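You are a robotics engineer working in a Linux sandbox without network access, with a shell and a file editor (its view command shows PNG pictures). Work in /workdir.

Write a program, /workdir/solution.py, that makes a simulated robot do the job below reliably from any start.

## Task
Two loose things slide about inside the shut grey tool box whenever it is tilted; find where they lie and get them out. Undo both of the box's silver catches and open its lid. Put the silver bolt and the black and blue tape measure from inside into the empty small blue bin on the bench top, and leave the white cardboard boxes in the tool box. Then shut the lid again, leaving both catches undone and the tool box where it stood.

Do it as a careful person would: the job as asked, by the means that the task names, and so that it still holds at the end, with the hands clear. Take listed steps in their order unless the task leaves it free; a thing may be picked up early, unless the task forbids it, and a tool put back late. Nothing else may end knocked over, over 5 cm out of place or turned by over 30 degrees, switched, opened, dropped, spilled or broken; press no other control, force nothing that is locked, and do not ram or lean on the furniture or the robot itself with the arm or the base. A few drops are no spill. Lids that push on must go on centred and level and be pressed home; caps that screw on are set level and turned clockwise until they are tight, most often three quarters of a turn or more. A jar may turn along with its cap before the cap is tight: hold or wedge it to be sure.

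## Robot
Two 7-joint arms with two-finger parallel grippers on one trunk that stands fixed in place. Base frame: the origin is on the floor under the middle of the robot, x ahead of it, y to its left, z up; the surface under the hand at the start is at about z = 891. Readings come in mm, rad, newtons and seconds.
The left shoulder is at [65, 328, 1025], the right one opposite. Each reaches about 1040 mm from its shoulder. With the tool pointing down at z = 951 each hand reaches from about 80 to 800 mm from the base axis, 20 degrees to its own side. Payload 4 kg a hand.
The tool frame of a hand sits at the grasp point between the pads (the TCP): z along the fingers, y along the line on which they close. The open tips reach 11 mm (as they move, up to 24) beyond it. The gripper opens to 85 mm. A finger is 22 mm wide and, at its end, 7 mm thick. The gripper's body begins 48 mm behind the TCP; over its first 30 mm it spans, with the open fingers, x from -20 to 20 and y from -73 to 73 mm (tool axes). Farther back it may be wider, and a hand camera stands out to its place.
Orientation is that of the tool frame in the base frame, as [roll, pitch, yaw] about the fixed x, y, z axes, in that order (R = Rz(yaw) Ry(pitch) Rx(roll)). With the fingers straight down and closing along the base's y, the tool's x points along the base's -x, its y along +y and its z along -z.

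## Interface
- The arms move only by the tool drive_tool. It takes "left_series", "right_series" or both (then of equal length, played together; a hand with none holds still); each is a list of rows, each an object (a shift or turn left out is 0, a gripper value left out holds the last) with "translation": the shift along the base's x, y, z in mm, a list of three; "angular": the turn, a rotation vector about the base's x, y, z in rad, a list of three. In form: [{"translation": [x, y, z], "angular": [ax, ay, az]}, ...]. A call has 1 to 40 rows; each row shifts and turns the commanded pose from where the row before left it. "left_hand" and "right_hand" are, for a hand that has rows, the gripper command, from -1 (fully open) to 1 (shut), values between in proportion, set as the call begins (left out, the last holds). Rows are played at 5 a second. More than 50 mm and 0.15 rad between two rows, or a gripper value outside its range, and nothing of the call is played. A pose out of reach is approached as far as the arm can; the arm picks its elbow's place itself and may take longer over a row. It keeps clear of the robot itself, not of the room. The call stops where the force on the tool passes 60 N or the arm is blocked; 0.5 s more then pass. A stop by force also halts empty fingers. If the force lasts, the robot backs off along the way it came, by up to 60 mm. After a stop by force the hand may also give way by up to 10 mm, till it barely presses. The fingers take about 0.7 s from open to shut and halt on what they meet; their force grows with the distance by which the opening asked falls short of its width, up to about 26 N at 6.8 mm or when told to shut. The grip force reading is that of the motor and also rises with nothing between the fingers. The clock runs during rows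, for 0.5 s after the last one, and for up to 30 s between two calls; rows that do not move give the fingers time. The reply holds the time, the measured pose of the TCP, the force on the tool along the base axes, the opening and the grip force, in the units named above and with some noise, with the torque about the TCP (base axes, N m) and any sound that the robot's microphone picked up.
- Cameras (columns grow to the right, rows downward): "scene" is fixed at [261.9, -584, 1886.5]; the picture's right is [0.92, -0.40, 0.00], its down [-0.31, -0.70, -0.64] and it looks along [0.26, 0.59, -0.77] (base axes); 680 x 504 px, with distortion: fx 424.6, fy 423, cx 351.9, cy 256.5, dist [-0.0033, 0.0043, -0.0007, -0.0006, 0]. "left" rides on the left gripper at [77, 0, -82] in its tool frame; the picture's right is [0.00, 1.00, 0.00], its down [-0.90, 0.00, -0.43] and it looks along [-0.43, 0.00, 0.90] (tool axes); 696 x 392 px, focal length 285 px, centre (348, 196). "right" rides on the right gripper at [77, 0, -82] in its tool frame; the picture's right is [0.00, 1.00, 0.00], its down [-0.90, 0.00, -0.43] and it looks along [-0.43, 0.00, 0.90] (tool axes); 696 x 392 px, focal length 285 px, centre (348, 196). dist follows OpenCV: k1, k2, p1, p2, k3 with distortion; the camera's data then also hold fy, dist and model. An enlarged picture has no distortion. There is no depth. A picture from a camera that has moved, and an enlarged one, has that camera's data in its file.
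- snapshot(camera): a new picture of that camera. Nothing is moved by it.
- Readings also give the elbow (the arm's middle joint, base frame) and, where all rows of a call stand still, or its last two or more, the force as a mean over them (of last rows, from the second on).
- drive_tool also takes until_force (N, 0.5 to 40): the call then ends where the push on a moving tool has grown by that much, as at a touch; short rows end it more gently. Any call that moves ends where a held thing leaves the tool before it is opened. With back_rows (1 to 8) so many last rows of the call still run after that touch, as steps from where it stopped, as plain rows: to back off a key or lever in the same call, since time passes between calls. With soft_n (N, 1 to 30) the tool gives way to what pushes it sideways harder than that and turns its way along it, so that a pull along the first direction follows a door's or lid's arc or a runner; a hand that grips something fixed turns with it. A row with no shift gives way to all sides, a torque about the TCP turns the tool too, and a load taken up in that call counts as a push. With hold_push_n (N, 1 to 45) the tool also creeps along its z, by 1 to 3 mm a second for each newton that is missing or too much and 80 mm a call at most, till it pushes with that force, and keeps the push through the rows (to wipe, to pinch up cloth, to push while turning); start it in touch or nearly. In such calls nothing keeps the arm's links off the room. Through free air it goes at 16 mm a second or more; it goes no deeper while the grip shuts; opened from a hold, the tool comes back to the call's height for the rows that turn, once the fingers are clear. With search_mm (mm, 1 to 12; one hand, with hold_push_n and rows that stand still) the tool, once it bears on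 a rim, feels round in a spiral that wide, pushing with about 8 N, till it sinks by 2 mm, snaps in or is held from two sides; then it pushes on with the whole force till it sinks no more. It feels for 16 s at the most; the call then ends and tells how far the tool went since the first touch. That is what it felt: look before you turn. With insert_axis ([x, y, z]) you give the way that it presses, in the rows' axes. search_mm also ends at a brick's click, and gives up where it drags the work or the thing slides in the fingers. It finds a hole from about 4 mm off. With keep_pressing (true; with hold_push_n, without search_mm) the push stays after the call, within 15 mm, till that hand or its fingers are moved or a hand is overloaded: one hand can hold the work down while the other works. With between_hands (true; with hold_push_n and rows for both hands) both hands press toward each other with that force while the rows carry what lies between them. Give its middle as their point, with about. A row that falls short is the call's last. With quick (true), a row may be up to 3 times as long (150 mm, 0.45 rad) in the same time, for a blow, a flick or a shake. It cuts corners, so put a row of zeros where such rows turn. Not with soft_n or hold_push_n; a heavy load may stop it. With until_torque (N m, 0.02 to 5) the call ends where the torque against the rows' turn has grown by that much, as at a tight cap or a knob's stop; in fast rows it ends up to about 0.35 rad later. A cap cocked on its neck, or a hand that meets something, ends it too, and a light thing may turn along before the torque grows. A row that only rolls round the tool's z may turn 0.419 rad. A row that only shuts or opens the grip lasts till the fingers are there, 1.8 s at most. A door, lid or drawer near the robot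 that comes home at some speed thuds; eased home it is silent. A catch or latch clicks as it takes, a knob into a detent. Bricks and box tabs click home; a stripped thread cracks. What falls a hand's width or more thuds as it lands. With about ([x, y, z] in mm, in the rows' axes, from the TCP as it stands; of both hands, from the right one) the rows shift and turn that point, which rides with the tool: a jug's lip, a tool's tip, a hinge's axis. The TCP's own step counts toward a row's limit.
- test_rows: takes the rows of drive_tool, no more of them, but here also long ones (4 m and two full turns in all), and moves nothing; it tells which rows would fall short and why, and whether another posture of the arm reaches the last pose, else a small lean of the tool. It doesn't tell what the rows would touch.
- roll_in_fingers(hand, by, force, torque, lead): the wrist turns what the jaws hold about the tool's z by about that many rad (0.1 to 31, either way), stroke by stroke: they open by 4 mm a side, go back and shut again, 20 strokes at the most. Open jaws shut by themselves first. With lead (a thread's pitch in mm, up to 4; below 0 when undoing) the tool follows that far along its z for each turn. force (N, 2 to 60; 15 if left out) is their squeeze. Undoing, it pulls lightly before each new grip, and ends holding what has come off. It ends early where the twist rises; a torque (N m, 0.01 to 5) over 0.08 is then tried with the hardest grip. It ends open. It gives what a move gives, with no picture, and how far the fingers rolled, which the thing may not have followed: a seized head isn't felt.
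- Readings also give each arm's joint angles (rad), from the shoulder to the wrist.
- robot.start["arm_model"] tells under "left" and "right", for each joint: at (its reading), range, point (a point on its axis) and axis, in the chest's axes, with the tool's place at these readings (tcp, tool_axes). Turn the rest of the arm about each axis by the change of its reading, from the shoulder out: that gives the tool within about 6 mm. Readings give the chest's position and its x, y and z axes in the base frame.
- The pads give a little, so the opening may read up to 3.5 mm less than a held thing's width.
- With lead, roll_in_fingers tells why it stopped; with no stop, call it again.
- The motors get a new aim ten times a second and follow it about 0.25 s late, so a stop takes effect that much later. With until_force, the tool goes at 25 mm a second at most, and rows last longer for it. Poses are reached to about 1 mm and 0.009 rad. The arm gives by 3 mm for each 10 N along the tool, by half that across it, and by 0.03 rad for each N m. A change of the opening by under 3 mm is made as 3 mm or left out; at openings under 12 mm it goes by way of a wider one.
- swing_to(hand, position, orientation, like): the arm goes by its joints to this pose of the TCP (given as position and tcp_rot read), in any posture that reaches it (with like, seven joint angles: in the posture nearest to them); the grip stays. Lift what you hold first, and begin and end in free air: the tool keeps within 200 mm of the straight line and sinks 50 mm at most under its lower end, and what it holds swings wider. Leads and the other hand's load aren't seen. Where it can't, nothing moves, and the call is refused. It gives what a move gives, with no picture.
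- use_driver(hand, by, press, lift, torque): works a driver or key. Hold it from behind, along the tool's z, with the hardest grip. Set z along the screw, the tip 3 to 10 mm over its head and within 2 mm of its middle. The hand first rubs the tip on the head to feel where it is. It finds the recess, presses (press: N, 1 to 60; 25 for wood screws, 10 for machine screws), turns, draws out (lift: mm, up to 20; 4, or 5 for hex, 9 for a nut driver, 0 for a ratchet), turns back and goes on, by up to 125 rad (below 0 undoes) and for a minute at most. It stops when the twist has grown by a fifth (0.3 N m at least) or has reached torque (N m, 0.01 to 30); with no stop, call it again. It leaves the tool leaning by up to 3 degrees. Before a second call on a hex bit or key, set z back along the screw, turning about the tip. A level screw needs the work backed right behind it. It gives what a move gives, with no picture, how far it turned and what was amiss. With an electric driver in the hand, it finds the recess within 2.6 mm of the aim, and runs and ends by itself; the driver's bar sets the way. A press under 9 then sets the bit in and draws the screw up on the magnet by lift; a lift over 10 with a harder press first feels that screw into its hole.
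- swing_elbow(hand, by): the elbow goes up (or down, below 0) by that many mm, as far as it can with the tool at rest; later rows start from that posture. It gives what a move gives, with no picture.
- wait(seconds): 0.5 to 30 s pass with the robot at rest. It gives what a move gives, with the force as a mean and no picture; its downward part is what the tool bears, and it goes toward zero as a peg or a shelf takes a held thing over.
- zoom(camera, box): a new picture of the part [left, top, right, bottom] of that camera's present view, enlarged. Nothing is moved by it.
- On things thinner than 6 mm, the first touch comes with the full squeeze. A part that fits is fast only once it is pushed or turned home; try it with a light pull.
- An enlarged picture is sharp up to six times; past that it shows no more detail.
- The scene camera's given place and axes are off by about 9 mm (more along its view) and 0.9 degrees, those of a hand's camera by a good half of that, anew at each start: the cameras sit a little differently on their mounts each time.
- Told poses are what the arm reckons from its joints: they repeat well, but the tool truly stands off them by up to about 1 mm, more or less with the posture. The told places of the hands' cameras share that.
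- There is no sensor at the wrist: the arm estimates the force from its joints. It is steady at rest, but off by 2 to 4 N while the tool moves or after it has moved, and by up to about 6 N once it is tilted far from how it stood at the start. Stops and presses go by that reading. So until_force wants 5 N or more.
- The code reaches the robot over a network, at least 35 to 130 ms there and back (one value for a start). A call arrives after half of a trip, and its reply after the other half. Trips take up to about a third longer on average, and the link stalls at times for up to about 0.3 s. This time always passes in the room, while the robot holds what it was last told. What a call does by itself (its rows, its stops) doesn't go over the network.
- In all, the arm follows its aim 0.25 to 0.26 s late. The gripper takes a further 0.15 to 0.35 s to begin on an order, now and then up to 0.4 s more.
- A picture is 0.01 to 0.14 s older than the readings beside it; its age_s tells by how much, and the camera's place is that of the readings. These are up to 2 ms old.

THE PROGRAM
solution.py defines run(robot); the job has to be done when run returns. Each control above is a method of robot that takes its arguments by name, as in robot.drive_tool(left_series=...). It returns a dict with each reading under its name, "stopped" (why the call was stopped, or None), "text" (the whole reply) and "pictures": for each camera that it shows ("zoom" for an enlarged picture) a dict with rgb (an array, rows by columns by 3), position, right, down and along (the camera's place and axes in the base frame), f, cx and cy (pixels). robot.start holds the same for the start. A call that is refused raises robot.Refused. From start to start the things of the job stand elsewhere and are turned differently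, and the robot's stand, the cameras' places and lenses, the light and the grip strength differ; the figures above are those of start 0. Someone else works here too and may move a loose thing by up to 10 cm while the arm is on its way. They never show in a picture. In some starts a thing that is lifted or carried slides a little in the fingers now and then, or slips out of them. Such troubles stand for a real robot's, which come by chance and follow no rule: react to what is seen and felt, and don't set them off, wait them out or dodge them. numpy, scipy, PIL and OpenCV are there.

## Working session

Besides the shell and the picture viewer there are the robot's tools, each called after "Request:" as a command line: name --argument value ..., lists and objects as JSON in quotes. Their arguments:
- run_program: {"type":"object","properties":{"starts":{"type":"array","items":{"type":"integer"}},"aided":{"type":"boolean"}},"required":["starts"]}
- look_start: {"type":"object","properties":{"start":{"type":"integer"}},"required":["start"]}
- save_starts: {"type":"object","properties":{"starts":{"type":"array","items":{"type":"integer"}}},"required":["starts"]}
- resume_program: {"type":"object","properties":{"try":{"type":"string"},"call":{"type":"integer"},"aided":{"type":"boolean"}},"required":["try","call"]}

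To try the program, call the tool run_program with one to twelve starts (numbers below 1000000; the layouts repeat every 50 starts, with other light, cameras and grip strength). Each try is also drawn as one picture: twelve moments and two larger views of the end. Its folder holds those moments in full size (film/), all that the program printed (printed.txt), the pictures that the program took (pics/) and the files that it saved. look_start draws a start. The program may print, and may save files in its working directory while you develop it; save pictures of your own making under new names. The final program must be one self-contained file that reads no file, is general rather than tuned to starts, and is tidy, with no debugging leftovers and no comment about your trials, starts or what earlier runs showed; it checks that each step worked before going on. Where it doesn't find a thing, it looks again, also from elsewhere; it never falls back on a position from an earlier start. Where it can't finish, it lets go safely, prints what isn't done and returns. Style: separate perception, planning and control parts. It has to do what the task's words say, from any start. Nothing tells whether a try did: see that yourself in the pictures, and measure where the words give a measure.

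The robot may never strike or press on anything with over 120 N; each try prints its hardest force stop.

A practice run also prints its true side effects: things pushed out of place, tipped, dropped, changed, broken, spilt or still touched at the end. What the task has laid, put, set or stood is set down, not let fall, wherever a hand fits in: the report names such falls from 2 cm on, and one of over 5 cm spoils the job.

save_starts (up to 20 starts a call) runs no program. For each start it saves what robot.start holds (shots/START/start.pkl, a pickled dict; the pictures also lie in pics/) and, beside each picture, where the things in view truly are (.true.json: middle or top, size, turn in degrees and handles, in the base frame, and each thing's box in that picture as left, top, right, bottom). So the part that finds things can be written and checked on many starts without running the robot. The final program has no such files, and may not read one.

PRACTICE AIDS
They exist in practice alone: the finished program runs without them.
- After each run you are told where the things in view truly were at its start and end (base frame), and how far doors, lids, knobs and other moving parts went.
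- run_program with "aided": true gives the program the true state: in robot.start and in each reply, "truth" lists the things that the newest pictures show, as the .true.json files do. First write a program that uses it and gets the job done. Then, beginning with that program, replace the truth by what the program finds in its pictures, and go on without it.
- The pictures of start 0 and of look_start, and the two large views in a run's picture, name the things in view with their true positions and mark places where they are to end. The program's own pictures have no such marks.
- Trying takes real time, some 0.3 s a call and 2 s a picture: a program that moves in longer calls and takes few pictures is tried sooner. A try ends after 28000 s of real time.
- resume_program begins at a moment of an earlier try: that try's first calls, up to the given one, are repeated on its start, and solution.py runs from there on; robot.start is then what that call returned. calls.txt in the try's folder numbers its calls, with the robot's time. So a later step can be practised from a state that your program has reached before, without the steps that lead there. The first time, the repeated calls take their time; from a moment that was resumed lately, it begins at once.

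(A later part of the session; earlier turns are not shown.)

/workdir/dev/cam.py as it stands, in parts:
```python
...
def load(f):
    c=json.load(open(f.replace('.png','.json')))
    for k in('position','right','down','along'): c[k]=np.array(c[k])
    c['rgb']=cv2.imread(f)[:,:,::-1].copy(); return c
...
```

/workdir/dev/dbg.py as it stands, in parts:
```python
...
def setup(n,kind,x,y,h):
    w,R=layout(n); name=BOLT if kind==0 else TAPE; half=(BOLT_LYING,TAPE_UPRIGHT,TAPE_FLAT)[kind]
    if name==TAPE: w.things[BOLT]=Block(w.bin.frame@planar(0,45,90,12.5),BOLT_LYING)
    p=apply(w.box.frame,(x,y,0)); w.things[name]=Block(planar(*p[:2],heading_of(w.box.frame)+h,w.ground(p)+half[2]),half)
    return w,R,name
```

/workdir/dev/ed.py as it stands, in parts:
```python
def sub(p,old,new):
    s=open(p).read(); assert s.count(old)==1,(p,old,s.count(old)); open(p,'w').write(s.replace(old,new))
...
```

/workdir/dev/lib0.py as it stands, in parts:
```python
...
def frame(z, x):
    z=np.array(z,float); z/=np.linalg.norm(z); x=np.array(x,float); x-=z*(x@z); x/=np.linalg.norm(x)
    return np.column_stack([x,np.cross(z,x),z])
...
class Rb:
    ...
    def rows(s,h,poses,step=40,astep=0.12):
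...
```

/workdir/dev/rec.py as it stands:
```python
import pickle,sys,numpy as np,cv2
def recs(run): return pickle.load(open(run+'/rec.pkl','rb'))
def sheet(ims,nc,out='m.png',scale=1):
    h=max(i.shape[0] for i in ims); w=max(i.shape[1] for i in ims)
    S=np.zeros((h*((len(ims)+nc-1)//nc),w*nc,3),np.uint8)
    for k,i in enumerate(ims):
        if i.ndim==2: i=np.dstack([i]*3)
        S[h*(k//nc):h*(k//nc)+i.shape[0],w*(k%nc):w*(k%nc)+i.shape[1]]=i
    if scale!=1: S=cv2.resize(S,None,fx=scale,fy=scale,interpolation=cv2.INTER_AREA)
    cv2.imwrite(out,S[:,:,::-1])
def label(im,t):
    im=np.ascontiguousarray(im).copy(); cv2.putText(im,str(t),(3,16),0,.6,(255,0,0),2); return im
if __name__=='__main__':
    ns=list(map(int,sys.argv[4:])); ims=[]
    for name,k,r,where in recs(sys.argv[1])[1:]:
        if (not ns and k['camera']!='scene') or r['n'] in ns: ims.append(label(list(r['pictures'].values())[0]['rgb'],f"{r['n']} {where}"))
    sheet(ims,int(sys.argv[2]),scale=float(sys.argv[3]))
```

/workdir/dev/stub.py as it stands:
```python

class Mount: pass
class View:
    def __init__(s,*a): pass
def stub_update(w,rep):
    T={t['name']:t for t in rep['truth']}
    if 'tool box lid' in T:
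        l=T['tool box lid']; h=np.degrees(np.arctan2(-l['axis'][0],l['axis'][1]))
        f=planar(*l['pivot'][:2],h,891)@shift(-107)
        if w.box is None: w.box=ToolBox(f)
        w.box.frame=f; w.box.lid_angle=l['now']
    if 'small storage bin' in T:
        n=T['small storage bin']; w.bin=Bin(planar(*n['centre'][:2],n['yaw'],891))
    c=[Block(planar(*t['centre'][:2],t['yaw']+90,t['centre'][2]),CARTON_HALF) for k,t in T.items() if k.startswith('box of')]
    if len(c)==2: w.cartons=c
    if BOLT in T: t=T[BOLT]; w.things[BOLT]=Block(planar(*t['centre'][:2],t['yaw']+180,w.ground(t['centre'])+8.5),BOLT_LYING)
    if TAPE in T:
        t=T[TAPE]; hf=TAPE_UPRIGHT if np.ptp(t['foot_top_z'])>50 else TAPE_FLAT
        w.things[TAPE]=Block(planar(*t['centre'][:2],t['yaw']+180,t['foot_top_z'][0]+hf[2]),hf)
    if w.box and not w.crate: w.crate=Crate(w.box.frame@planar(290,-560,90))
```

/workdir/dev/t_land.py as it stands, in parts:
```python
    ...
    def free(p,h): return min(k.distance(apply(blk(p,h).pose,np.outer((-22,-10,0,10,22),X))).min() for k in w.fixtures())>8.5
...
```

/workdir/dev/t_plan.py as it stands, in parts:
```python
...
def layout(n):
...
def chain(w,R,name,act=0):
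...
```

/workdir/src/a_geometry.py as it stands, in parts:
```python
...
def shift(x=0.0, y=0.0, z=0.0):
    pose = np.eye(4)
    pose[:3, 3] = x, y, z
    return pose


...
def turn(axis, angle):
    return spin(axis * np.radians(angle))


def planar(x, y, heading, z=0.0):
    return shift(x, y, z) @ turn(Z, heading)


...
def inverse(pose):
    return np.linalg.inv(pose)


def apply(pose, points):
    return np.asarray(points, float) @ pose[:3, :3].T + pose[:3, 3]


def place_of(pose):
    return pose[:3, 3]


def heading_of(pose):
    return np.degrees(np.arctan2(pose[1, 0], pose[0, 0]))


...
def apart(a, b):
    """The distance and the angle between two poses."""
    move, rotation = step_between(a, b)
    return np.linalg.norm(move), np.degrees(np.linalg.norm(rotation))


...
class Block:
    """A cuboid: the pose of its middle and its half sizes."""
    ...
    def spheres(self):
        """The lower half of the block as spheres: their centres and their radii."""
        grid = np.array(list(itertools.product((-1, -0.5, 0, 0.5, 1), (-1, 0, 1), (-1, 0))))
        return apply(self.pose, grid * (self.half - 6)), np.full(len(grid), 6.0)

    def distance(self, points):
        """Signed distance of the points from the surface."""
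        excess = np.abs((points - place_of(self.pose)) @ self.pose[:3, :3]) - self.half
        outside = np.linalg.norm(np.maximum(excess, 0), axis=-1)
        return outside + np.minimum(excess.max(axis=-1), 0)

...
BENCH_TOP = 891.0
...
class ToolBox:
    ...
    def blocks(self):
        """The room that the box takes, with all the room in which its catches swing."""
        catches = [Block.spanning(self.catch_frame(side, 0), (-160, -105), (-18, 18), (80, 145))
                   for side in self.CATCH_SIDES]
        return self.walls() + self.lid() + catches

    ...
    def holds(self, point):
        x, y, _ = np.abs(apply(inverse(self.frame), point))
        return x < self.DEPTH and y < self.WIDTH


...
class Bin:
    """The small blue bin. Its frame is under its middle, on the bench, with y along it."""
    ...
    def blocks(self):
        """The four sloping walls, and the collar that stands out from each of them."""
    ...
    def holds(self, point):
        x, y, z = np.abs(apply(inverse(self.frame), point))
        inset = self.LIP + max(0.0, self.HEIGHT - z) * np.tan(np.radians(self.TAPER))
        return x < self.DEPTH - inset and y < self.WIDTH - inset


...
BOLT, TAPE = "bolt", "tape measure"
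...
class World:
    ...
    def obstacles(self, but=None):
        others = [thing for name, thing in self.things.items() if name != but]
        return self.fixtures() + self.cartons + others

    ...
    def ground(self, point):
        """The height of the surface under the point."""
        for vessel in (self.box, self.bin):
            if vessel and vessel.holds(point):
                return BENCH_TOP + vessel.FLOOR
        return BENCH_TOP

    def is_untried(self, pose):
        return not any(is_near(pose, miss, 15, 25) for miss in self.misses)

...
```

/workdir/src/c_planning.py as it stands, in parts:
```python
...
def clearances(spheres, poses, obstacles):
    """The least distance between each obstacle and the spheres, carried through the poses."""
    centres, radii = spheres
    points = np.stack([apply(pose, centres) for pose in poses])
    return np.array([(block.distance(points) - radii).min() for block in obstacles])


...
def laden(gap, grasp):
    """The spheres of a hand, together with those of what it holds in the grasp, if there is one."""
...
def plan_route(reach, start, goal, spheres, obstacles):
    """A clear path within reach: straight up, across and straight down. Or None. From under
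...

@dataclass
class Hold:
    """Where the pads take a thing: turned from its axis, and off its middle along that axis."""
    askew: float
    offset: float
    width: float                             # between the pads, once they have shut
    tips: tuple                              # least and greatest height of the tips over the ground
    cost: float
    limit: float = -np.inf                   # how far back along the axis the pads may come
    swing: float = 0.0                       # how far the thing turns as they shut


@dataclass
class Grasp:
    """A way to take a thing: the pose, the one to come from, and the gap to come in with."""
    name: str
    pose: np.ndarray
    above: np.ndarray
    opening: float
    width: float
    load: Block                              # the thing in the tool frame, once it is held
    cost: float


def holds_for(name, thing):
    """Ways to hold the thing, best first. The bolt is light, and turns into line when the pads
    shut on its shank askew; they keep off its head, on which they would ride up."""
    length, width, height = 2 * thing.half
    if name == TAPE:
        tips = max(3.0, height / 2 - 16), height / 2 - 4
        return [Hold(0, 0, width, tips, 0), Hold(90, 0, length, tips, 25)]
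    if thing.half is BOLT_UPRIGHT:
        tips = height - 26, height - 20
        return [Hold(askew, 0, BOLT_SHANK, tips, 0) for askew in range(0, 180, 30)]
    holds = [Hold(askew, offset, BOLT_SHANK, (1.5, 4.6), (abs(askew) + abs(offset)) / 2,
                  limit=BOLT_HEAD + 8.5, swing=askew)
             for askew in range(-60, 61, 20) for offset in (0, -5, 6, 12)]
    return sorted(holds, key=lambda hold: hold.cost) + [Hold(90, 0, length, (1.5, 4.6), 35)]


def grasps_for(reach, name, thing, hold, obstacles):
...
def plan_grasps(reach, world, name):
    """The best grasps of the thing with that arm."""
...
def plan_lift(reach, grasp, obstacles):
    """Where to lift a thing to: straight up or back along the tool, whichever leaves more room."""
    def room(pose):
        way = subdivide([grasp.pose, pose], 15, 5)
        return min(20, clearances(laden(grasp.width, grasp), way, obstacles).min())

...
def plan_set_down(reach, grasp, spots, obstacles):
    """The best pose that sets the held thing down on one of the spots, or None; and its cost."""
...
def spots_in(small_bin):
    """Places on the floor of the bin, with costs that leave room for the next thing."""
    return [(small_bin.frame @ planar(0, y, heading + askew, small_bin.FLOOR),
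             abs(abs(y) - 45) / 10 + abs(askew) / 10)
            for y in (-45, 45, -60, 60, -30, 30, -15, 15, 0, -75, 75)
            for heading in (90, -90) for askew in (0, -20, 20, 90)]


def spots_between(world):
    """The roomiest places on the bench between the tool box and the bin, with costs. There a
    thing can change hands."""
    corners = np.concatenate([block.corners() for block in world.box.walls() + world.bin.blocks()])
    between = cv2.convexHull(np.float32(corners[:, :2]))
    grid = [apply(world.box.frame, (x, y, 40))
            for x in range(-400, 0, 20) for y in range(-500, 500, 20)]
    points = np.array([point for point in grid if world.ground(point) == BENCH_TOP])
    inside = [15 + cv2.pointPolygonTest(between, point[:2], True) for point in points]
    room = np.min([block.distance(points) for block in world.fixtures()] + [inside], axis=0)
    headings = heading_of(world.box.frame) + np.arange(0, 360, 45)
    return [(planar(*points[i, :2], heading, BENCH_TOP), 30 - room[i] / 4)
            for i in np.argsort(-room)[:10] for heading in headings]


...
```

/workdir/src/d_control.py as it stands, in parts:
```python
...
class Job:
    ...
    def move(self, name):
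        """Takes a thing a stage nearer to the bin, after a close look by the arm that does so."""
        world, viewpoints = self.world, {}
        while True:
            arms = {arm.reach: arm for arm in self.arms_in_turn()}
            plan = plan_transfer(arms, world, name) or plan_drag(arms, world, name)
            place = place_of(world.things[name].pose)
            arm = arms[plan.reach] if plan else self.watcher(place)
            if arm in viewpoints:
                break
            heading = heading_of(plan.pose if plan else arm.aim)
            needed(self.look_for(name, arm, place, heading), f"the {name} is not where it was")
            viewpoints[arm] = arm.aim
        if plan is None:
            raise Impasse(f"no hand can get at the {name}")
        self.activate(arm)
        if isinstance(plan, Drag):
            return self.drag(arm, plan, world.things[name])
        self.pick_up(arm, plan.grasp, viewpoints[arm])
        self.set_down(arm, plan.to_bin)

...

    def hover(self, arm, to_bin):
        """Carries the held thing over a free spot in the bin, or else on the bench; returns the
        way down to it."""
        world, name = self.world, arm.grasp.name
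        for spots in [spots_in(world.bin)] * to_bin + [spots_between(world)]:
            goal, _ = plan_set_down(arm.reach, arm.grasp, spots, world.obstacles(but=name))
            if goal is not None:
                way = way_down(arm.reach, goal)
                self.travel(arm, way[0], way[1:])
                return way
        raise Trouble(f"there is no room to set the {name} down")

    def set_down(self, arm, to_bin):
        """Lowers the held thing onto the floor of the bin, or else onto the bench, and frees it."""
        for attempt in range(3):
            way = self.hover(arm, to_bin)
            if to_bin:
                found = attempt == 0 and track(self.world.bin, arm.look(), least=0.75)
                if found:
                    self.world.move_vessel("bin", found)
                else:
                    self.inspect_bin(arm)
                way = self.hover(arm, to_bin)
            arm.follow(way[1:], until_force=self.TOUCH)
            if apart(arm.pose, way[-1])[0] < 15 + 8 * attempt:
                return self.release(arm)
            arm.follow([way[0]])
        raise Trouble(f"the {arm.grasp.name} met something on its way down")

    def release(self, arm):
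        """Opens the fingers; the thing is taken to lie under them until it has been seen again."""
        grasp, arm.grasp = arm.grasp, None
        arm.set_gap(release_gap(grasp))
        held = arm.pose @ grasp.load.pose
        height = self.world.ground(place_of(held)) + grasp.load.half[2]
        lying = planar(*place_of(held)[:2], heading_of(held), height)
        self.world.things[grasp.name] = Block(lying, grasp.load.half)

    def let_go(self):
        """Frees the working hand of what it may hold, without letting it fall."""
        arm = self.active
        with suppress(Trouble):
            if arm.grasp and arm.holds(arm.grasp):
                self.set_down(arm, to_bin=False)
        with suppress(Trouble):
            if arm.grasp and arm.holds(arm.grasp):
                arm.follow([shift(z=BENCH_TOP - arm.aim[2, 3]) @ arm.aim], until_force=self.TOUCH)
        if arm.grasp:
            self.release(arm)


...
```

View /workdir/m.png

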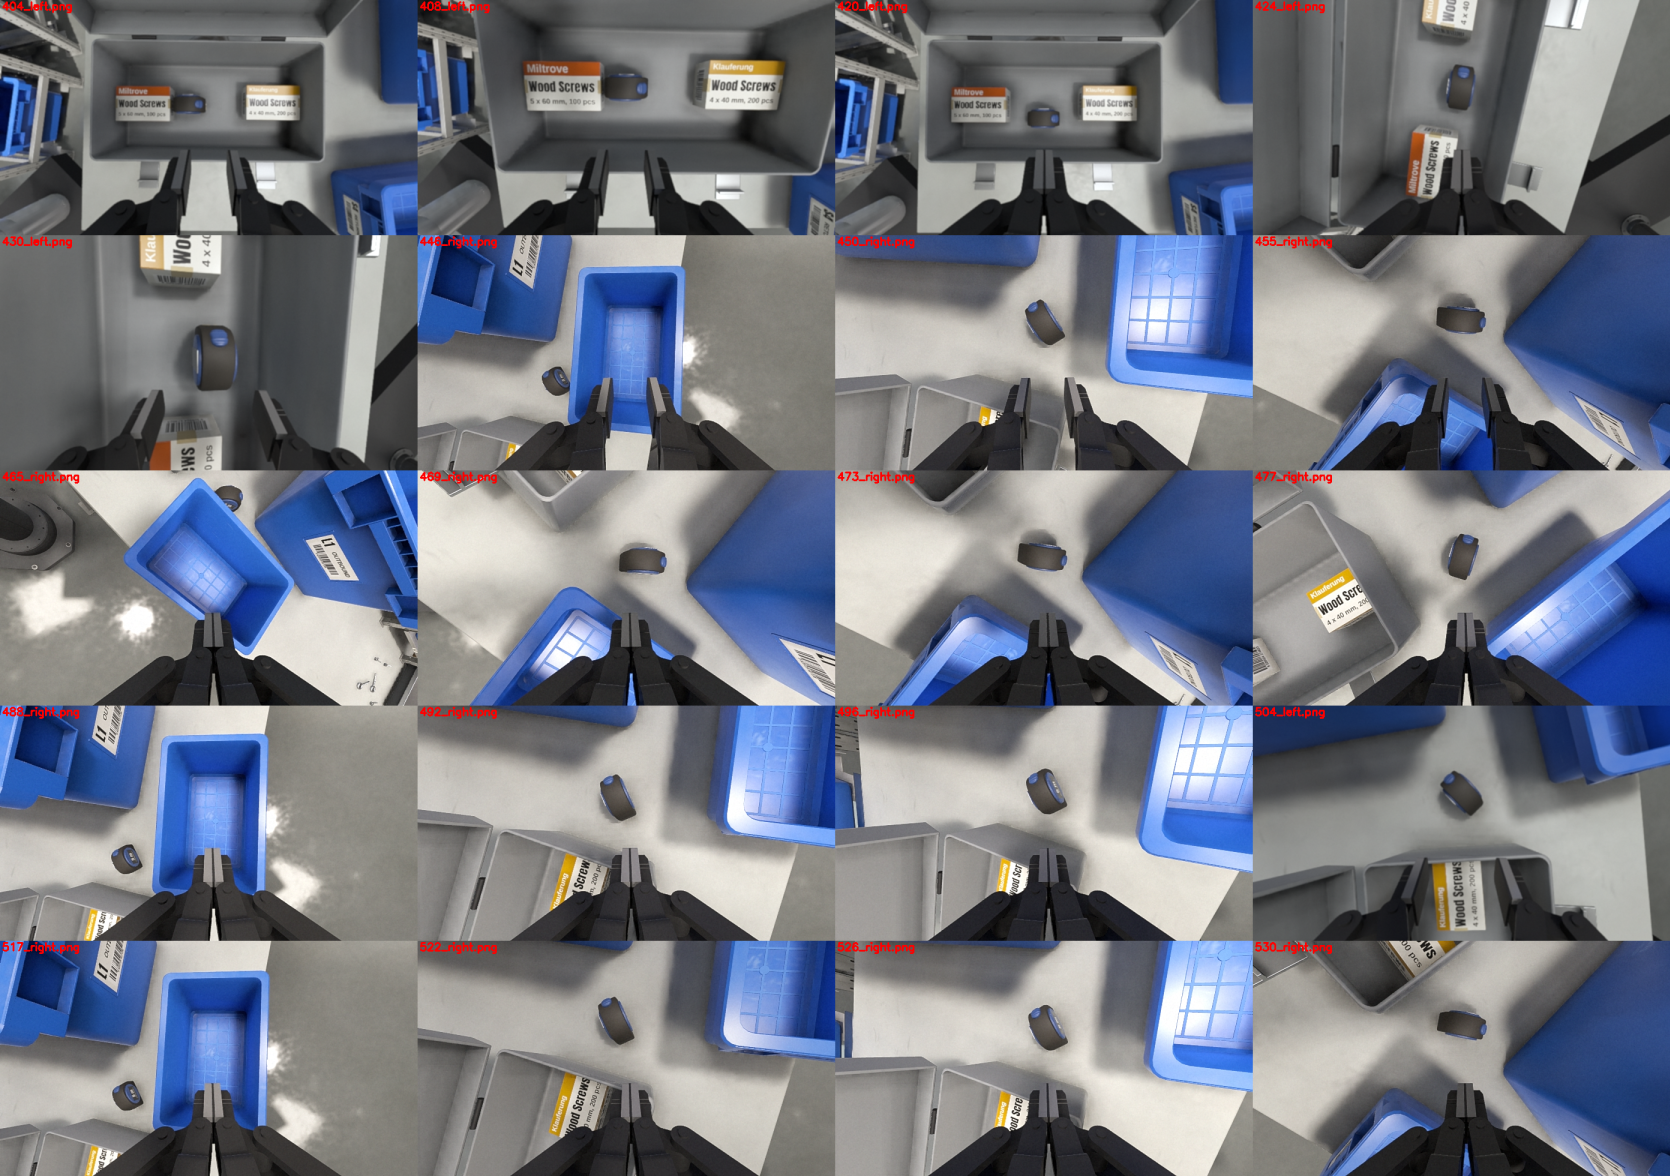

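```bash
cd /workdir && export OMP_NUM_THREADS=1 OPENBLAS_NUM_THREADS=1 && cat dev/pl.py && cat > dev/t_stop.py <<'E'
exec(open('dev/t_plan.py').read().split("if __name__")[0])
import sys
def direct(R,w,name):
    ob=w.obstacles(but=name); out=[]
    for r in R:
        best=np.inf
        for g in plan_grasps(r,w,name):
            goal,c=plan_set_down(r,g,spots_in(w.bin),ob)
            if goal is not None and c+g.cost<best and plan_route(r,plan_lift(r,g,ob),goal,laden(g.width,g),ob): best=c+g.cost; break
        out.append(best)
    return out
def job(a):
    n,name=a
    w,R=layout(n); th=w.things[name]; rows=[]
    S=spots_between(w); t=time.time()
    for i in range(0,80,8):
        row=[]
        for spot,c in S[i:i+(8 if name==BOLT else 4)]:
            w.things[name]=Block(shift(z=th.half[2])@spot,th.half)
            row.append('%4.0f'%min(direct(R[1:],w,name)))
        rows.append(f"  {apply(inverse(w.box.frame),place_of(spot))[:2].round()} c{c:.0f} "+' '.join(row))
    return f"{n} {name} bin {apply(inverse(w.box.frame),place_of(w.bin.frame))[:2].round()} {time.time()-t:.0f}s\n"+'\n'.join(rows)
from multiprocessing import Pool
cv2.setNumThreads(1)
with Pool(2) as p:
    for o in p.imap(job,[(20,TAPE),(20,BOLT),(6,TAPE),(29,TAPE)]): print(o)
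E
python3 dev/t_stop.py
```

```text
import sys,pickle,glob,time; sys.path.insert(0,'dev')
from rec import *
import os
for f in ['a_geometry']+[os.path.basename(x)[:-3] for x in sorted(glob.glob('src/b*.py'))]+['c_planning']: exec(compile(open(f'src/{f}.py').read(),f'src/{f}.py','exec'))
_s=open('dev/stub.py').read(); exec(_s[_s.index('def stub_update'):])
np.set_printoptions(precision=2,suppress=True,linewidth=200)
def toolpose(r,h):
    p=shift(*r[h+'_position']); p[:3,:3]=Rotation.from_euler('xyz',r[h+'_tcp_rot']).as_matrix(); return p
note=lambda *a:None
def views_of(run,ncal=3):
    import copy
    R=recs(run); st=R[0][2]; cams={}; out=[]; w=World()
    for c in('left','right'):
        cams[c]=Camera(st['pictures'][c],toolpose(st,c)); rs=[r for n,k,r,_ in R[1:] if k['camera']==c and r[c+'_finger_gap']>84][:ncal] or [st]
        if not calibrate(cams[c],[r['pictures'][c] for r in rs],rs[-1][c+'_finger_gap']): print('cal?',run,c)
    for name,k,r,where in R:
        if 'truth' in r: stub_update(w,r)
        if name=='start' or k['camera']=='scene': continue
        c=k['camera']
        v=View(r['pictures'][c],cams[c],hand_hulls(r[c+'_finger_gap'])); v.n=r['n']; v.cam=c; v.where=where; v.w=copy.deepcopy(w); v.r=r; out.append(v)
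    return out,cams
def draw(v,edges,im=None,col=(255,0,0),k=1):
    im=cv2.resize(v.rgb,None,fx=k,fy=k).clip(0,255).astype(np.uint8) if im is None else im
    for a,b in (v.project(edges)+.5)*k-.5: cv2.line(im,tuple((a*16).astype(int)),tuple(((a+b)*8).astype(int)),col,1,cv2.LINE_AA,4)
    return im
def err(a,b):
    d=inverse(b)@a; return np.array([d[0,3],d[1,3],(heading_of(d)+90)%180-90])
RUNS=sorted(glob.glob('runs/011*'))+['runs/010_start0','runs/010_start20']
20 tape measure bin [-213. -429.] 6s
  [ -40. -300.] c6  inf  inf  inf  inf
  [-200. -200.] c7   14   31   24   15
  [ -60. -300.] c9  inf  inf  inf  inf
  [ -40. -320.] c9  inf  inf  inf  inf
  [ -60. -320.] c9  inf  inf  inf  inf
  [ -60. -340.] c10  inf  inf  inf  inf
  [ -20. -280.] c10  inf  inf   83  inf
  [ -60. -280.] c10  inf  inf  inf  inf
  [ -40. -280.] c10  inf  inf   83  inf
  [ -60. -360.] c10  inf  inf  inf  inf
20 bolt bin [-213. -429.] 90s
  [ -40. -300.] c6  inf  inf  inf  inf  inf  inf  inf  inf
  [-200. -200.] c7   11   26   20   15   11   26   20   12
  [ -60. -300.] c9  inf  inf  inf  inf  inf  inf  inf  inf
  [ -40. -320.] c9   69  inf  inf  inf  inf  inf  inf  inf
  [ -60. -320.] c9  inf  inf  inf  inf  inf  inf  inf  inf
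  [ -60. -340.] c10  inf  inf  inf  inf  inf  inf  inf  inf
  [ -20. -280.] c10  inf  inf  inf  inf  inf  inf  inf  inf
  [ -60. -280.] c10  inf  inf  inf  inf  inf  inf  inf  inf
  [ -40. -280.] c10  inf  inf  inf  inf  inf  inf  inf  inf
  [ -60. -360.] c10  inf  inf  inf  inf  inf  inf  inf  inf
6 tape measure bin [-172. -570.] 27s
  [ -80. -320.] c2    6    5    7    8
  [-140. -320.] c2    5    5    6    6
  [-120. -320.] c2    5    5    7    6
  [ -60. -320.] c2    5    7    7    8
  [-100. -320.] c2    5    5    7    8
  [-160. -320.] c3    5    5    6    6
  [-140. -300.] c4    5    5    6    6
  [-120. -300.] c5    5    5    8    6
  [-160. -300.] c5    5    5    6    6
  [ -40. -320.] c5   12    7   16    8
29 tape measure bin [-176. -632.] 26s
  [-120. -340.] c-5    5    5    6    6
  [-120. -360.] c-3   10    5    6    8
  [-140. -360.] c-1    5    5    6    6
  [-100. -340.] c-1   10    5    6    8
  [-120. -320.] c-0    5    5    6    6
  [ -80. -320.] c0    7    5    6    8
  [-100. -320.] c0    5    5    6    8
  [-140. -340.] c0    5    5    6    6
  [-140. -380.] c1   10    5    6    6
  [-140. -320.] c1    5    5    6    6
```

```bash
cd /workdir && python3 --version && cat dev/ed.py && cat > /tmp/e.py <<'E'
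exec(open('dev/ed.py').read())
sub(c,'''    """The roomiest places on the bench between the tool box and the bin, with costs. There a
    thing can change hands."""''','''    """The roomiest places on the bench between the tool box and the bin, well apart from each
    other and with costs. There a thing can change hands."""''')
sub(c,'''    headings = heading_of(world.box.frame) + np.arange(0, 360, 45)
    return [(planar(*points[i, :2], heading, BENCH_TOP), 30 - room[i] / 4)
            for i in np.argsort(-room)[:10] for heading in headings]
''','''    chosen = []
    for i in np.argsort(-room):
        if room[i] > 25 and np.all(np.linalg.norm(points[chosen] - points[i], axis=1) > 42):
            chosen.append(i)
    headings = heading_of(world.box.frame) + np.arange(0, 360, 45)
    return [(planar(*points[i, :2], heading, BENCH_TOP), 30 - room[i] / 4)
            for i in chosen[:10] for heading in headings]
''')
s=open(c).read()
i=s.index('@dataclass\nclass Transfer:'); j=s.index('@dataclass\nclass Drag:')
s=s[:i]+'''@dataclass
class Transfer:
    """An arm takes a thing to the bin or, if one is given, to a spot on the bench."""
    reach: Reach
    grasp: Grasp
    goal: np.ndarray
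    cost: float
    bench_spots: tuple = ()

    @property
    def pose(self):
        return self.grasp.pose


def cheapest_transfer(reaches, world, name, spots, budget):
    """The best transfer of the thing to one of the spots, rather by the first arm. Or None."""
    obstacles, best = world.obstacles(but=name), None
    grasps = [(grasp.cost + 8 * rank, grasp, reach) for rank, reach in enumerate(reaches)
              for grasp in plan_grasps(reach, world, name)]
    for grasp_cost, grasp, reach in sorted(grasps, key=lambda option: option[0]):
        if grasp_cost >= budget:
            break
        goal, goal_cost = plan_set_down(reach, grasp, spots, obstacles)
        cost = grasp_cost + goal_cost
        if cost < budget and apart(goal, grasp.pose)[0] > 30:
            lifted = plan_lift(reach, grasp, obstacles)
            if plan_route(reach, lifted, goal, laden(grasp.width, grasp), obstacles):
                best, budget = Transfer(reach, grasp, goal, cost), cost
    return best


def plan_transfer(reaches, world, name):
    """The best transfer of the thing into the bin or, where that is awkward, to a spot on the
    bench from which it can be taken on into the bin. Or None."""
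    direct = cheapest_transfer(reaches, world, name, spots_in(world.bin), np.inf)
    detour = 45 if world.box.holds(place_of(world.things[name].pose)) else 500
    spots, budget = spots_between(world), direct.cost - detour if direct else np.inf
    while budget > 0 and (first := cheapest_transfer(reaches, world, name, spots, budget)):
        thing = world.dropped(first.grasp.load, first.goal)
        spot = thing.pose @ shift(z=-thing.half[2])
        later = replace(world, things={**world.things, name: thing})
        if cheapest_transfer(reaches, later, name, spots_in(world.bin), 65):
            return replace(first, bench_spots=((spot, 0),))
        spots = [(other, cost) for other, cost in spots if apart(other, spot)[0] > 25]
    return direct


'''+s[j:]
open(c,'w').write(s)
sub(a,'''    def is_untried(self, pose):''','''    def dropped(self, load, pose):
        """The load of a hand in that pose, as it lies on the ground under it once it is free."""
        held = pose @ load.pose
        height = self.ground(place_of(held)) + load.half[2]
        return Block(planar(*place_of(held)[:2], heading_of(held), height), load.half)

    def is_untried(self, pose):''')
sub(d,'''        held = arm.pose @ grasp.load.pose
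        height = self.world.ground(place_of(held)) + grasp.load.half[2]
        lying = planar(*place_of(held)[:2], heading_of(held), height)
        self.world.things[grasp.name] = Block(lying, grasp.load.half)
''','''        self.world.things[grasp.name] = self.world.dropped(grasp.load, arm.pose)
''')
sub(d,'self.set_down(arm, plan.to_bin)','self.set_down(arm, plan.bench_spots)')
sub(d,'''    def hover(self, arm, to_bin):
        """Carries the held thing over a free spot in the bin, or else on the bench; returns the
        way down to it."""
        world, name = self.world, arm.grasp.name
        for spots in [spots_in(world.bin)] * to_bin + [spots_between(world)]:
''','''    def hover(self, arm, wanted):
        """Carries the held thing over one of the wanted spots, or else over any free one on the
        bench; returns the way down to it."""
        world, name = self.world, arm.grasp.name
        for spots in (wanted, spots_between(world)):
''')
sub(d,'''    def set_down(self, arm, to_bin):
        """Lowers the held thing onto the floor of the bin, or else onto the bench, and frees it."""
        for attempt in range(3):
            way = self.hover(arm, to_bin)
            if to_bin:
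''','''    def set_down(self, arm, bench_spots):
        """Lowers the held thing onto a spot on the bench or, if none is given, onto the floor of
        the bin, and frees it."""
        for attempt in range(3):
            way = self.hover(arm, bench_spots or spots_in(self.world.bin))
            if not bench_spots:
''')
sub(d,'''                way = self.hover(arm, to_bin)
''','''                way = self.hover(arm, spots_in(self.world.bin))
''')
sub(d,'self.set_down(arm, to_bin=False)','self.set_down(arm, spots_between(self.world))')
E
python3 /tmp/e.py && sed -i 's/world\.dropped(/world.at_rest(/; s/def dropped(/def at_rest(/' src/*.py && grep -n "to_bin\|at_rest" src/*.py dev/*.py | cut -c1-150
```

```text
Python 3.13.15
def sub(p,old,new):
    s=open(p).read(); assert s.count(old)==1,(p,old,s.count(old)); open(p,'w').write(s.replace(old,new))
a='src/a_geometry.py'; b='src/b_perception.py'; c='src/c_planning.py'; d='src/d_control.py'
src/a_geometry.py:274:    def at_rest(self, load, pose):
src/c_planning.py:470:        thing = world.at_rest(first.grasp.load, first.goal)
src/d_control.py:499:        self.world.things[grasp.name] = self.world.at_rest(grasp.load, arm.pose)
dev/mk_put.py:11:def _put(self, arm, to_bin):
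dev/mk_put.py:14:    if c is None: return _plain_set_down(self, arm, to_bin)
dev/t_plan.py:21:        goal,_=plan_set_down(t.reach,g,spots_in(w.bin) if t.to_bin else spots_between(w),ob)
dev/t_plan.py:23:    return o+('' if t.to_bin else ' bench')
dev/t_plan.py:31:        goal,_=plan_set_down(t.reach,t.grasp,spots_in(w.bin) if t.to_bin else spots_between(w),w.obstacles(but=name)); h=goal@t.grasp
dev/t_plan.py:33:        if t.to_bin: return out,True,act
dev/tplan.py:20:        g=plan_set_down(R[tr.hand],tr.grasp,spots_in(w.bin) if tr.to_bin else spots_before(box),w.obstacles(name))
dev/tplan.py:22:        out.append(f"{name[:4]}:{tr.hand[0]}{'' if tr.to_bin else '-bench'} c{tr.grasp.cost:.0f} p{np.degrees(np.arccos(-tr.grasp.pose
dev/tplan.py:23:        if tr.to_bin: break
dev/x_push.py:6:def _put(self, arm, to_bin):
dev/x_push.py:7:    if _state or arm.grasp.name != BOLT: return _plain_set_down(self, arm, to_bin)
dev/x_push.py:27:    if not plan: return _plain_set_down(self, arm, to_bin)
dev/x_put.py:6:def _put(self, arm, to_bin):
dev/x_put.py:9:    if c is None: return _plain_set_down(self, arm, to_bin)
```

```bash
cd /workdir && export OMP_NUM_THREADS=1 OPENBLAS_NUM_THREADS=1 && cat > /tmp/e.py <<'E'
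exec(open('dev/ed.py').read())
sub(c,'''        spot = thing.pose @ shift(z=-thing.half[2])
''','''        spot = min(spots, key=lambda option: sum(apart(option[0], thing.pose)))
''')
sub(c,'''            return replace(first, bench_spots=((spot, 0),))
        spots = [(other, cost) for other, cost in spots if apart(other, spot)[0] > 25]
''','''            return replace(first, bench_spots=(spot,))
        spots = [other for other in spots if apart(other[0], spot[0])[0] > 1]
''')
t='dev/t_plan.py'
s=open(t).read()
s=s.replace("spots_in(w.bin) if t.to_bin else spots_between(w)","t.bench_spots or spots_in(w.bin)").replace("('' if t.to_bin else ' bench')","(f' bench{apply(inverse(w.box.frame),place_of(t.bench_spots[0][0]))[:2].round()}' if t.bench_spots else '')").replace("if t.to_bin:","if not t.bench_spots:")
open(t,'w').write(s)
E
python3 /tmp/e.py && timeout 570 python3 dev/t_plan.py
```

```text
0  L c7 t20 | R c10 t30 4s ## 1  L c7 t20 | R c10 t40 5s ## 2  L c2 t0 | L c5 t10 3s ## 3  L c2 t0 | L c5 t10 3s ## 4  L c2 t0 | L c5 t10 3s ## 5  L c3 t0 | L c3 t0 4s ## 6  L c5 t10 bench[-140. -320.] > R c2 t0 | R c10 t30 10s ## 7  L c2 t0 | L c5 t10 3s ## 8  R c16 t10 | R c6 t20 4s ## 9  L c3 t0 | L c3 t0 4s ## 10  L c7 t20 | R c10 t30 6s ## 11  L c7 t20 | L c6 t20 6s ## 12  L c5 t10 | R c6 t20 4s ## 13  L c3 t0 | L c5 t10 3s ## 14  L c3 t0 | L c5 t10 4s ## 15  L c3 t0 | L c5 t10 4s ## 16  L c7 t20 | L c5 t10 4s ## 17  L c2 t0 | L c3 t0 3s ## 18  L c2 t0 | L c5 t10 3s ## 19  L c7 t20 | R c8 t20 5s ## 20  L c1 t0 bench[-220. -160.] > R c6 t10 | L c1 t0 bench[-220. -160.] > R c12 t20 12s ## 21  L c5 t10 | L c5 t10 4s ## 22  L c7 t20 | R c10 t40 6s ## 23  L c5 t10 | R c10 t30 4s ## 24  L c3 t0 | L c5 t10 4s ## 25  L c2 t0 | L c5 t10 3s ## 26  L c2 t0 | L c5 t10 4s ## 27  L c3 t0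 | L c3 t0 4s ## 28  L c5 t10 | L c5 t10 3s ## 29  L c3 t0 bench[-120. -340.] > R c2 t0 | R c10 t40 8s ## 30  L c3 t0 | L c5 t10 4s ## 31  L c5 t10 | L c5 t10 4s ## 32  L c3 t0 | L c5 t10 4s ## 33  L c5 t10 | R c10 t30 5s ## 34  L c5 t10 | R c10 t30 4s ## 35  L c3 t0 | L c5 t10 3s ## 36  L c3 t0 | L c3 t0 3s ## 37  R c2 t0 | R c8 t20 4s ## 38  L c2 t0 | L c5 t10 3s ## 39  L c7 t20 | R c10 t30 6s ## 40  L c2 t0 | L c5 t10 3s ## 41  L c5 t10 | R c10 t30 4s ## 42  L c7 t20 | R c10 t30 5s ## 43  L c7 t20 | R c8 t20 5s ## 44  L c2 t0 | L c5 t10 3s ## 45  L c7 t20 | R c10 t30 5s ## 46  L c2 t0 | L c5 t10 3s ## 47  L c2 t0 | L c5 t10 3s ## 48  L c7 t20 | R c10 t40 5s ## 49  L c3 t0 | L c5 t10 4s ## 
```

```bash
cd /workdir && export OMP_NUM_THREADS=1 OPENBLAS_NUM_THREADS=1 && cat > dev/t_stop2.py <<'E'
exec(open('dev/t_plan.py').read().split("if __name__")[0])
w,R=layout(20)
for name in (BOLT,TAPE):
    S=spots_between(w)
    for i in range(0,len(S),8):
        f=cheapest_transfer(R,w,name,S[i:i+8],np.inf); o=None
        if f:
            o=cheapest_transfer(R,replace(w,things={**w.things,name:w.at_rest(f.grasp.load,f.goal)}),name,spots_in(w.bin),np.inf)
        print(name,apply(inverse(w.box.frame),place_of(S[i][0]))[:2].round(),'spot %.0f'%S[i][1],f and round(f.cost),o and round(o.cost))
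E
python3 dev/t_stop2.py; grep -h "release/set_gap" runs/037_start7[27]0/log.txt | cut -c1-120
```

```text
bolt [ -40. -300.] spot 6 None None
bolt [-200. -200.] spot 7 21 20
bolt [ -60. -340.] spot 10 None None
bolt [ -80. -280.] spot 13 None None
bolt [-240. -220.] spot 13 23 23
bolt [-220. -160.] spot 15 18 22
bolt [ -20. -260.] spot 15 None None
bolt [ -60. -400.] spot 15 None None
bolt [-160. -220.] spot 15 39 39
bolt [-200. -120.] spot 16 37 22
tape measure [ -40. -300.] spot 6 None None
tape measure [-200. -200.] spot 7 25 24
tape measure [ -60. -340.] spot 10 None None
tape measure [ -80. -280.] spot 13 None None
tape measure [-240. -220.] spot 13 23 25
tape measure [-220. -160.] spot 15 19 24
tape measure [ -20. -260.] spot 15 None None
tape measure [ -60. -400.] spot 15 None None
tape measure [-160. -220.] spot 15 43 34
tape measure [-200. -120.] spot 16 49 23
90 carry_out/let_go/release/set_gap l t 175.6 [652.9, 197.6, 1016.7] F [1.6, 0.4, 2.1] gap 25.9 0.1 q [-2.69, -0.62, -2.
114 carry_out/let_go/release/set_gap l t 234.3 [619.5, -84.3, 1011.6] F [2.0, 0.5, 1.8] gap 25.9 0.0 q [-2.25, -0.86, -2
147 carry_out/move/set_down/release/set_gap r t 313.9 [765.6, -223.0, 923.9] F [0.4, 0.2, -0.9] gap 26.5 0.0 q [0.23, 1.
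177 carry_out/move/set_down/release/set_gap l t 385.1 [622.2, -81.4, 933.3] F [1.4, -0.4, 3.2] gap 48.4 0.0 q [0.39, 0.8
205 carry_out/move/set_down/release/set_gap r t 449.7 [834.8, -275.9, 945.2] F [-0.4, 0.5, -0.2] gap 48.4 0.1 q [0.22, 1
82 carry_out/move/set_down/release/set_gap l t 160.0 [635.8, -70.5, 917.5] F [1.1, -1.9, 3.5] gap 26.4 0.0 q [0.64, 0.86
110 carry_out/move/set_down/release/set_gap r t 226.9 [777.6, -234.8, 923.5] F [-0.1, 0.5, 0.5] gap 26.4 0.0 q [0.24, 0.
140 carry_out/move/set_down/release/set_gap l t 295.6 [636.6, -70.4, 934.7] F [0.3, -0.2, 0.1] gap 48.3 0.0 q [0.37, 0.8
168 carry_out/move/set_down/release/set_gap r t 359.8 [836.0, -278.3, 945.0] F [2.0, 2.7, 0.8] gap 48.3 0.0 q [0.28, 0.9
```

```bash
cd /workdir && export OMP_NUM_THREADS=1 OPENBLAS_NUM_THREADS=1 && cat > /tmp/e.py <<'E'
exec(open('dev/ed.py').read())
sub(c,'BENCH_TOP), 30 - room[i] / 4)','BENCH_TOP), max(0, 50 - room[i] / 2))')
E
python3 /tmp/e.py && cat > dev/t_stop3.py <<'E'
exec(open('dev/t_plan.py').read().split("if __name__")[0])
def job(a):
    n,seed=a; rng=np.random.default_rng(seed*100+n); w,R=layout(n); tag=''
    if seed%3==1:
        for _ in range(200):
            dv=apply(turn(Z,rng.uniform(0,360)),X*rng.uniform(40,100)); nb=Bin(shift(*dv)@w.bin.frame@turn(Z,rng.uniform(-10,10)))
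            rim=apply(nb.frame,[(x,y,100) for x in np.linspace(-100,100,9) for y in np.linspace(-150,150,13)])
            foot=apply(inverse(w.box.frame)@nb.frame,[(x,y,0) for x in(-60,60) for y in(-110,110)])
            if min(b.distance(rim).min() for b in w.box.blocks()+w.crate.blocks())>8 and foot[:,0].min()>-295: break
        w.bin=nb; tag='bin'+str(apply(inverse(w.box.frame),place_of(nb.frame))[:2].round())
    elif seed:
        name=BOLT if seed%3==2 else TAPE
        for _ in range(200):
            dv=apply(turn(Z,rng.uniform(0,360)),X*rng.uniform(20,70)); th=w.things[name]; nb=Block(shift(*dv)@th.pose@turn(Z,rng.uniform(-20,20)),th.half)
            if clearances(nb.spheres(),[shift()],w.obstacles(but=name)).min()>4: break
        w.things[name]=nb; tag=name[:4]+str(apply(inverse(w.box.frame),place_of(nb.pose))[:2].round())
    t=time.time(); a,ok,act=chain(w,R,BOLT); b,ok2,act=chain(w,R,TAPE,act)
    if not ok: a2,ok,_=chain(w,R,BOLT,act); b+=['||']+a2
    return f"{n} {tag} {'' if ok and ok2 else 'FAIL'} {' > '.join(a)} | {' > '.join(b)} {time.time()-t:.0f}s"
from multiprocessing import Pool
import re
cv2.setNumThreads(1)
with Pool(2) as p:
    for o in p.imap(job,[(n,s) for n,k in((20,22),(6,7),(29,7),(27,5)) for s in range(k)]): print(re.sub(r'\.(?=[ \]])','',o),flush=True)
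E
timeout 575 python3 dev/t_stop3.py
```

```text
20   L c6 t20 bench[-200 -200] > R c5 t20 | L c6 t20 bench[-200 -200] > R c7 t20 14s
20 bin[-219 -472]  L c6 t20 bench[-200 -240] > R c7 t20 | L c6 t20 bench[-200 -240] > R c9 t30 13s
20 bolt[-67 -33]  L c54 t14 bench[-200 -200] > R c3 t10 | L c6 t20 bench[-200 -200] > R c7 t20 22s
20 tape[-37  38]  R c47 t30 | L c14 t14 bench[-200 -200] > R c5 t10 11s
20 bin[-158 -472]  L c6 t20 bench[-180 -260] > R c22 t20 | L c6 t20 bench[-180 -260] > R c11 t40 14s
20 bolt[28 -0]  L c29 t14 bench[-200 -200] > R c3 t10 | L c6 t20 bench[-200 -200] > R c7 t20 15s
20 tape[51 24]  L c11 t10 bench[-200 -200] > R c3 t10 | L c23 t22 bench[-200 -200] > R c18 t22 12s
20 bin[-175 -404]  L c6 t20 bench[-200 -200] > R c8 t30 | L c6 t20 bench[-200 -200] > R c12 t20 17s
20 bolt[ 54 -40]  L c35 t22 bench[-200 -200] > R c3 t10 | L c6 t20 bench[-200 -200] > R c7 t20 16s
20 tape[-33   6]  L c24 t10 bench[-200 -200] > R c14 t10 | L c13 t14 bench[-200 -200] > R c8 t30 14s
20 bin[-137 -482] FAIL L dragP t0 [-48  13] > L c31 t22 bench[-200 -300] > R c18 t31 | L dragP t0 [-29 -41] > L dragP t0 [50 -4] > L dragP t0 [-48  13] > L dragP t0 [ 48 -13] > L dragP t0 [-48  13] 110s
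20 bolt[ 63 -63]  L c46 t14 bench[-200 -200] > R c3 t10 | L c6 t20 bench[-200 -200] > R c7 t20 17s
20 tape[-64  41]  R c47 t30 | L c45 t36 bench[-200 -200] > R c5 t10 12s
20 bin[-202 -479]  L c6 t20 bench[-200 -240] > R c9 t30 | L c6 t20 bench[-160 -260] > R c10 t40 18s
20 bolt[-60 -63]  L c60 t14 bench[-200 -200] > R c8 t30 | L c6 t20 bench[-200 -200] > R c4 t0 21s
20 tape[-19  30]  L c11 t10 bench[-200 -200] > R c3 t10 | L c8 t30 bench[-200 -200] > R c8 t30 12s
20 bin[-143 -411] FAIL L c11 t10 bench[-180 -200] > R c17 t31 | L dragP t0 [-29 -41] > L dragP t0 [50 -4] > L dragP t0 [-48  13] > L dragP t0 [ 48 -13] > L dragP t0 [-48  13] 34s
20 bolt[ 16 -32]  L c13 t14 bench[-200 -200] > R c3 t10 | L c6 t20 bench[-200 -200] > R c7 t20 12s
20 tape[42 36]  L c6 t20 bench[-200 -200] > R c5 t20 | L c15 t22 bench[-200 -200] > R c7 t20 13s
20 bin[-173 -474] FAIL L c6 t20 bench[-180 -240] > R c8 t30 | L dragP t0 [-29 -41] > L dragP t0 [50 -4] > L dragP t0 [-48  13] > L dragP t0 [ 48 -13] > L dragP t0 [-48  13] 103s
20 bolt[-25 -12]  L c13 t10 bench[-200 -200] > R c8 t30 | L c6 t20 bench[-200 -200] > R c4 t0 14s
20 tape[50 18]  L c11 t10 bench[-200 -200] > R c3 t10 | L c22 t20 bench[-200 -200] > R c18 t22 12s
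6   L c5 t10 bench[-140 -320] > R c2 t0 | R c10 t30 11s
6 bin[-130 -575]  L c5 t10 bench[-120 -340] > R c2 t0 | R c10 t30 11s
6 bolt[-24 -36]  R c15 t20 | R c10 t30 4s
6 tape[ 44 -11]  L c58 t10 bench[-140 -320] > R c1 t0 | R c33 t36 20s
6 bin[-232 -530]  L c7 t20 | R c10 t30 5s
6 bolt[-45 -38]  R c27 t30 | R c10 t30 6s
6 tape[-66  28]  L c5 t10 bench[-140 -320] > R c2 t0 | L c35 t20 bench[-160 -280] > R c2 t0 15s
29   L c3 t0 bench[-140 -300] > R c3 t0 | R c10 t40 10s
29 bin[-124 -665]  L c3 t0 bench[-120 -300] > R c2 t0 | R c10 t40 9s
29 bolt[-57 -86]  L c46 t10 bench[-140 -300] > R c2 t0 | R c10 t40 19s
29 tape[43 39]  L c3 t0 bench[-140 -300] > R c3 t0 | R c35 t44 11s
29 bin[-216 -646]  L c7 t20 | R c20 t31 5s
29 bolt[-44 -24]  R c30 t31 | R c10 t40 8s
29 tape[18 25]  L c3 t0 bench[-140 -300] > R c3 t0 | R c21 t41 11s
27   L c3 t0 | L c3 t0 4s
27 bin[-138 -555]  L c3 t0 | L c3 t0 4s
27 bolt[ 62 -79]  L dragP t20 [-13  48] > L c21 t31 | L c3 t0 15s
27 tape[58 49]  L c3 t0 | L c43 t41 5s
27 bin[-173 -490]  L c3 t0 | L c5 t10 4s
```

```bash
cd /workdir && export OMP_NUM_THREADS=1 OPENBLAS_NUM_THREADS=1 && cat > dev/t_stop4.py <<'E'
src=open('dev/t_stop3.py').read()
exec(src[:src.index("    t=time.time(); a,ok")]+"    return w,R\n")
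def go(seed):
    w,R=job((20,seed)); w.things.pop(BOLT); name=TAPE; th=w.things[name]; S=spots_between(w); out=[f'seed {seed}']
    for i in range(0,len(S),8):
        p=apply(inverse(w.box.frame),place_of(S[i][0]))[:2].round()
        if p[0]>-130: continue
        row=[]
        for sp in S[i:i+4]:
            f=cheapest_transfer(R[:1],w,name,[sp,(sp[0]@turn(Z,180),sp[1])],np.inf)
            l=replace(w,things={name:Block(shift(z=th.half[2])@sp[0],th.half)})
            o=cheapest_transfer(R[1:],l,name,spots_in(w.bin),np.inf)
            row.append(f"{f and round(f.cost)}/{o and round(o.cost)}")
        out.append(f"  {p} "+' '.join(row))
    return '\n'.join(out)
from multiprocessing import Pool
cv2.setNumThreads(1)
with Pool(2) as p:
    for o in p.imap(go,[10,16,19]): print(o,flush=True)
E
timeout 575 python3 dev/t_stop4.py
```

```text
seed 10
  [-160. -260.] None/37 None/53 21/49 21/37
  [-200. -300.] None/68 None/None None/38 None/36
  [-180. -220.] None/37 None/38 None/61 29/38
  [-160. -180.] 68/41 None/38 None/72 None/84
  [-160. -120.] None/47 None/42 None/None None/46
seed 16
  [-180. -200.] None/28 None/66 None/70 None/48
  [-160. -160.] None/23 None/43 None/71 None/None
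  [-200. -240.] None/None None/None None/51 None/23
  [-160.  -80.] None/27 None/None None/54 None/24
  [-180. -120.] None/23 None/24 None/None None/28
  [-140. -220.] None/72 None/None None/None None/None
seed 19
  [-180. -240.] None/20 None/45 31/36 16/20
  [-140. -260.] None/26 None/71 None/71 55/28
  [-180. -180.] 29/20 None/21 None/38 None/46
  [-220. -280.] None/32 46/33 34/21 34/20
  [-160.  -60.] None/19 None/None None/60 None/21
  [-220. -220.] None/21 38/28 31/22 33/21
```

```bash
cd /workdir && export OMP_NUM_THREADS=1 OPENBLAS_NUM_THREADS=1 && cat > dev/t_stop5.py <<'E'
src=open('dev/t_stop3.py').read()
exec(src[:src.index("    t=time.time(); a,ok")]+"    return w,R\n")
def wide(b):
    return [(b.frame @ planar(x, y, heading + askew, b.FLOOR), abs(abs(y) - 45) / 10 + abs(askew) / 10+abs(x)/3)
            for x in (0,-30,30) for y in (-45, 45, -60, 60, -30, 30, -15, 15, 0, -75, 75)
            for heading in (90, -90) for askew in (0, -20, 20, 90)]
def go(seed):
    w,R=job((20,seed)); a,ok,act=chain(w,R,BOLT); bp=inverse(w.bin.frame)@w.things[BOLT].pose
    name=TAPE; th=w.things[name]; S=spots_between(w); out=[f'seed {seed} {a} bolt in bin {bp[:2,3].round()} {heading_of(bp):.0f}']
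    for i in range(0,len(S),8):
        p=apply(inverse(w.box.frame),place_of(S[i][0]))[:2].round()
        if p[0]>-130 or len(out)>3: continue
        row=[]
        for sp in S[i:i+4]:
            f=cheapest_transfer(R[:1],w,name,[sp,(sp[0]@turn(Z,180),sp[1])],np.inf)
            if not f: continue
            l=replace(w,things={**w.things,name:Block(shift(z=th.half[2])@sp[0],th.half)})
            o=cheapest_transfer(R[1:],l,name,spots_in(w.bin),np.inf); o2=cheapest_transfer(R[1:],l,name,wide(w.bin),np.inf)
            row.append(f"{f and round(f.cost)}/{o and round(o.cost)}/{o2 and round(o2.cost)}")
        out.append(f"  {p} "+' '.join(row))
    return '\n'.join(out)
from multiprocessing import Pool
cv2.setNumThreads(1)
with Pool(2) as p:
    for o in p.imap(go,[10,16,19]): print(o,flush=True)
E
timeout 575 python3 dev/t_stop5.py
```

```text
seed 10 ['L dragP t0 [-48.  13.]', 'L c31 t22 bench[-200. -300.]', 'R c18 t31'] bolt in bin [ 0. 45.] 111
  [-160. -260.] 21/None/55 21/None/None
  [-200. -300.] 
  [-180. -220.] 29/None/None
seed 16 ['L c11 t10 bench[-180. -200.]', 'R c17 t31'] bolt in bin [ 0. 30.] -70
  [-180. -200.] 
  [-160. -160.] 
  [-200. -240.] 
seed 19 ['L c6 t20 bench[-180. -240.]', 'R c8 t30'] bolt in bin [ 0. 30.] 90
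  [-180. -240.] 31/None/49 16/None/None
  [-140. -260.] 55/None/53
  [-180. -180.] 29/None/None
```

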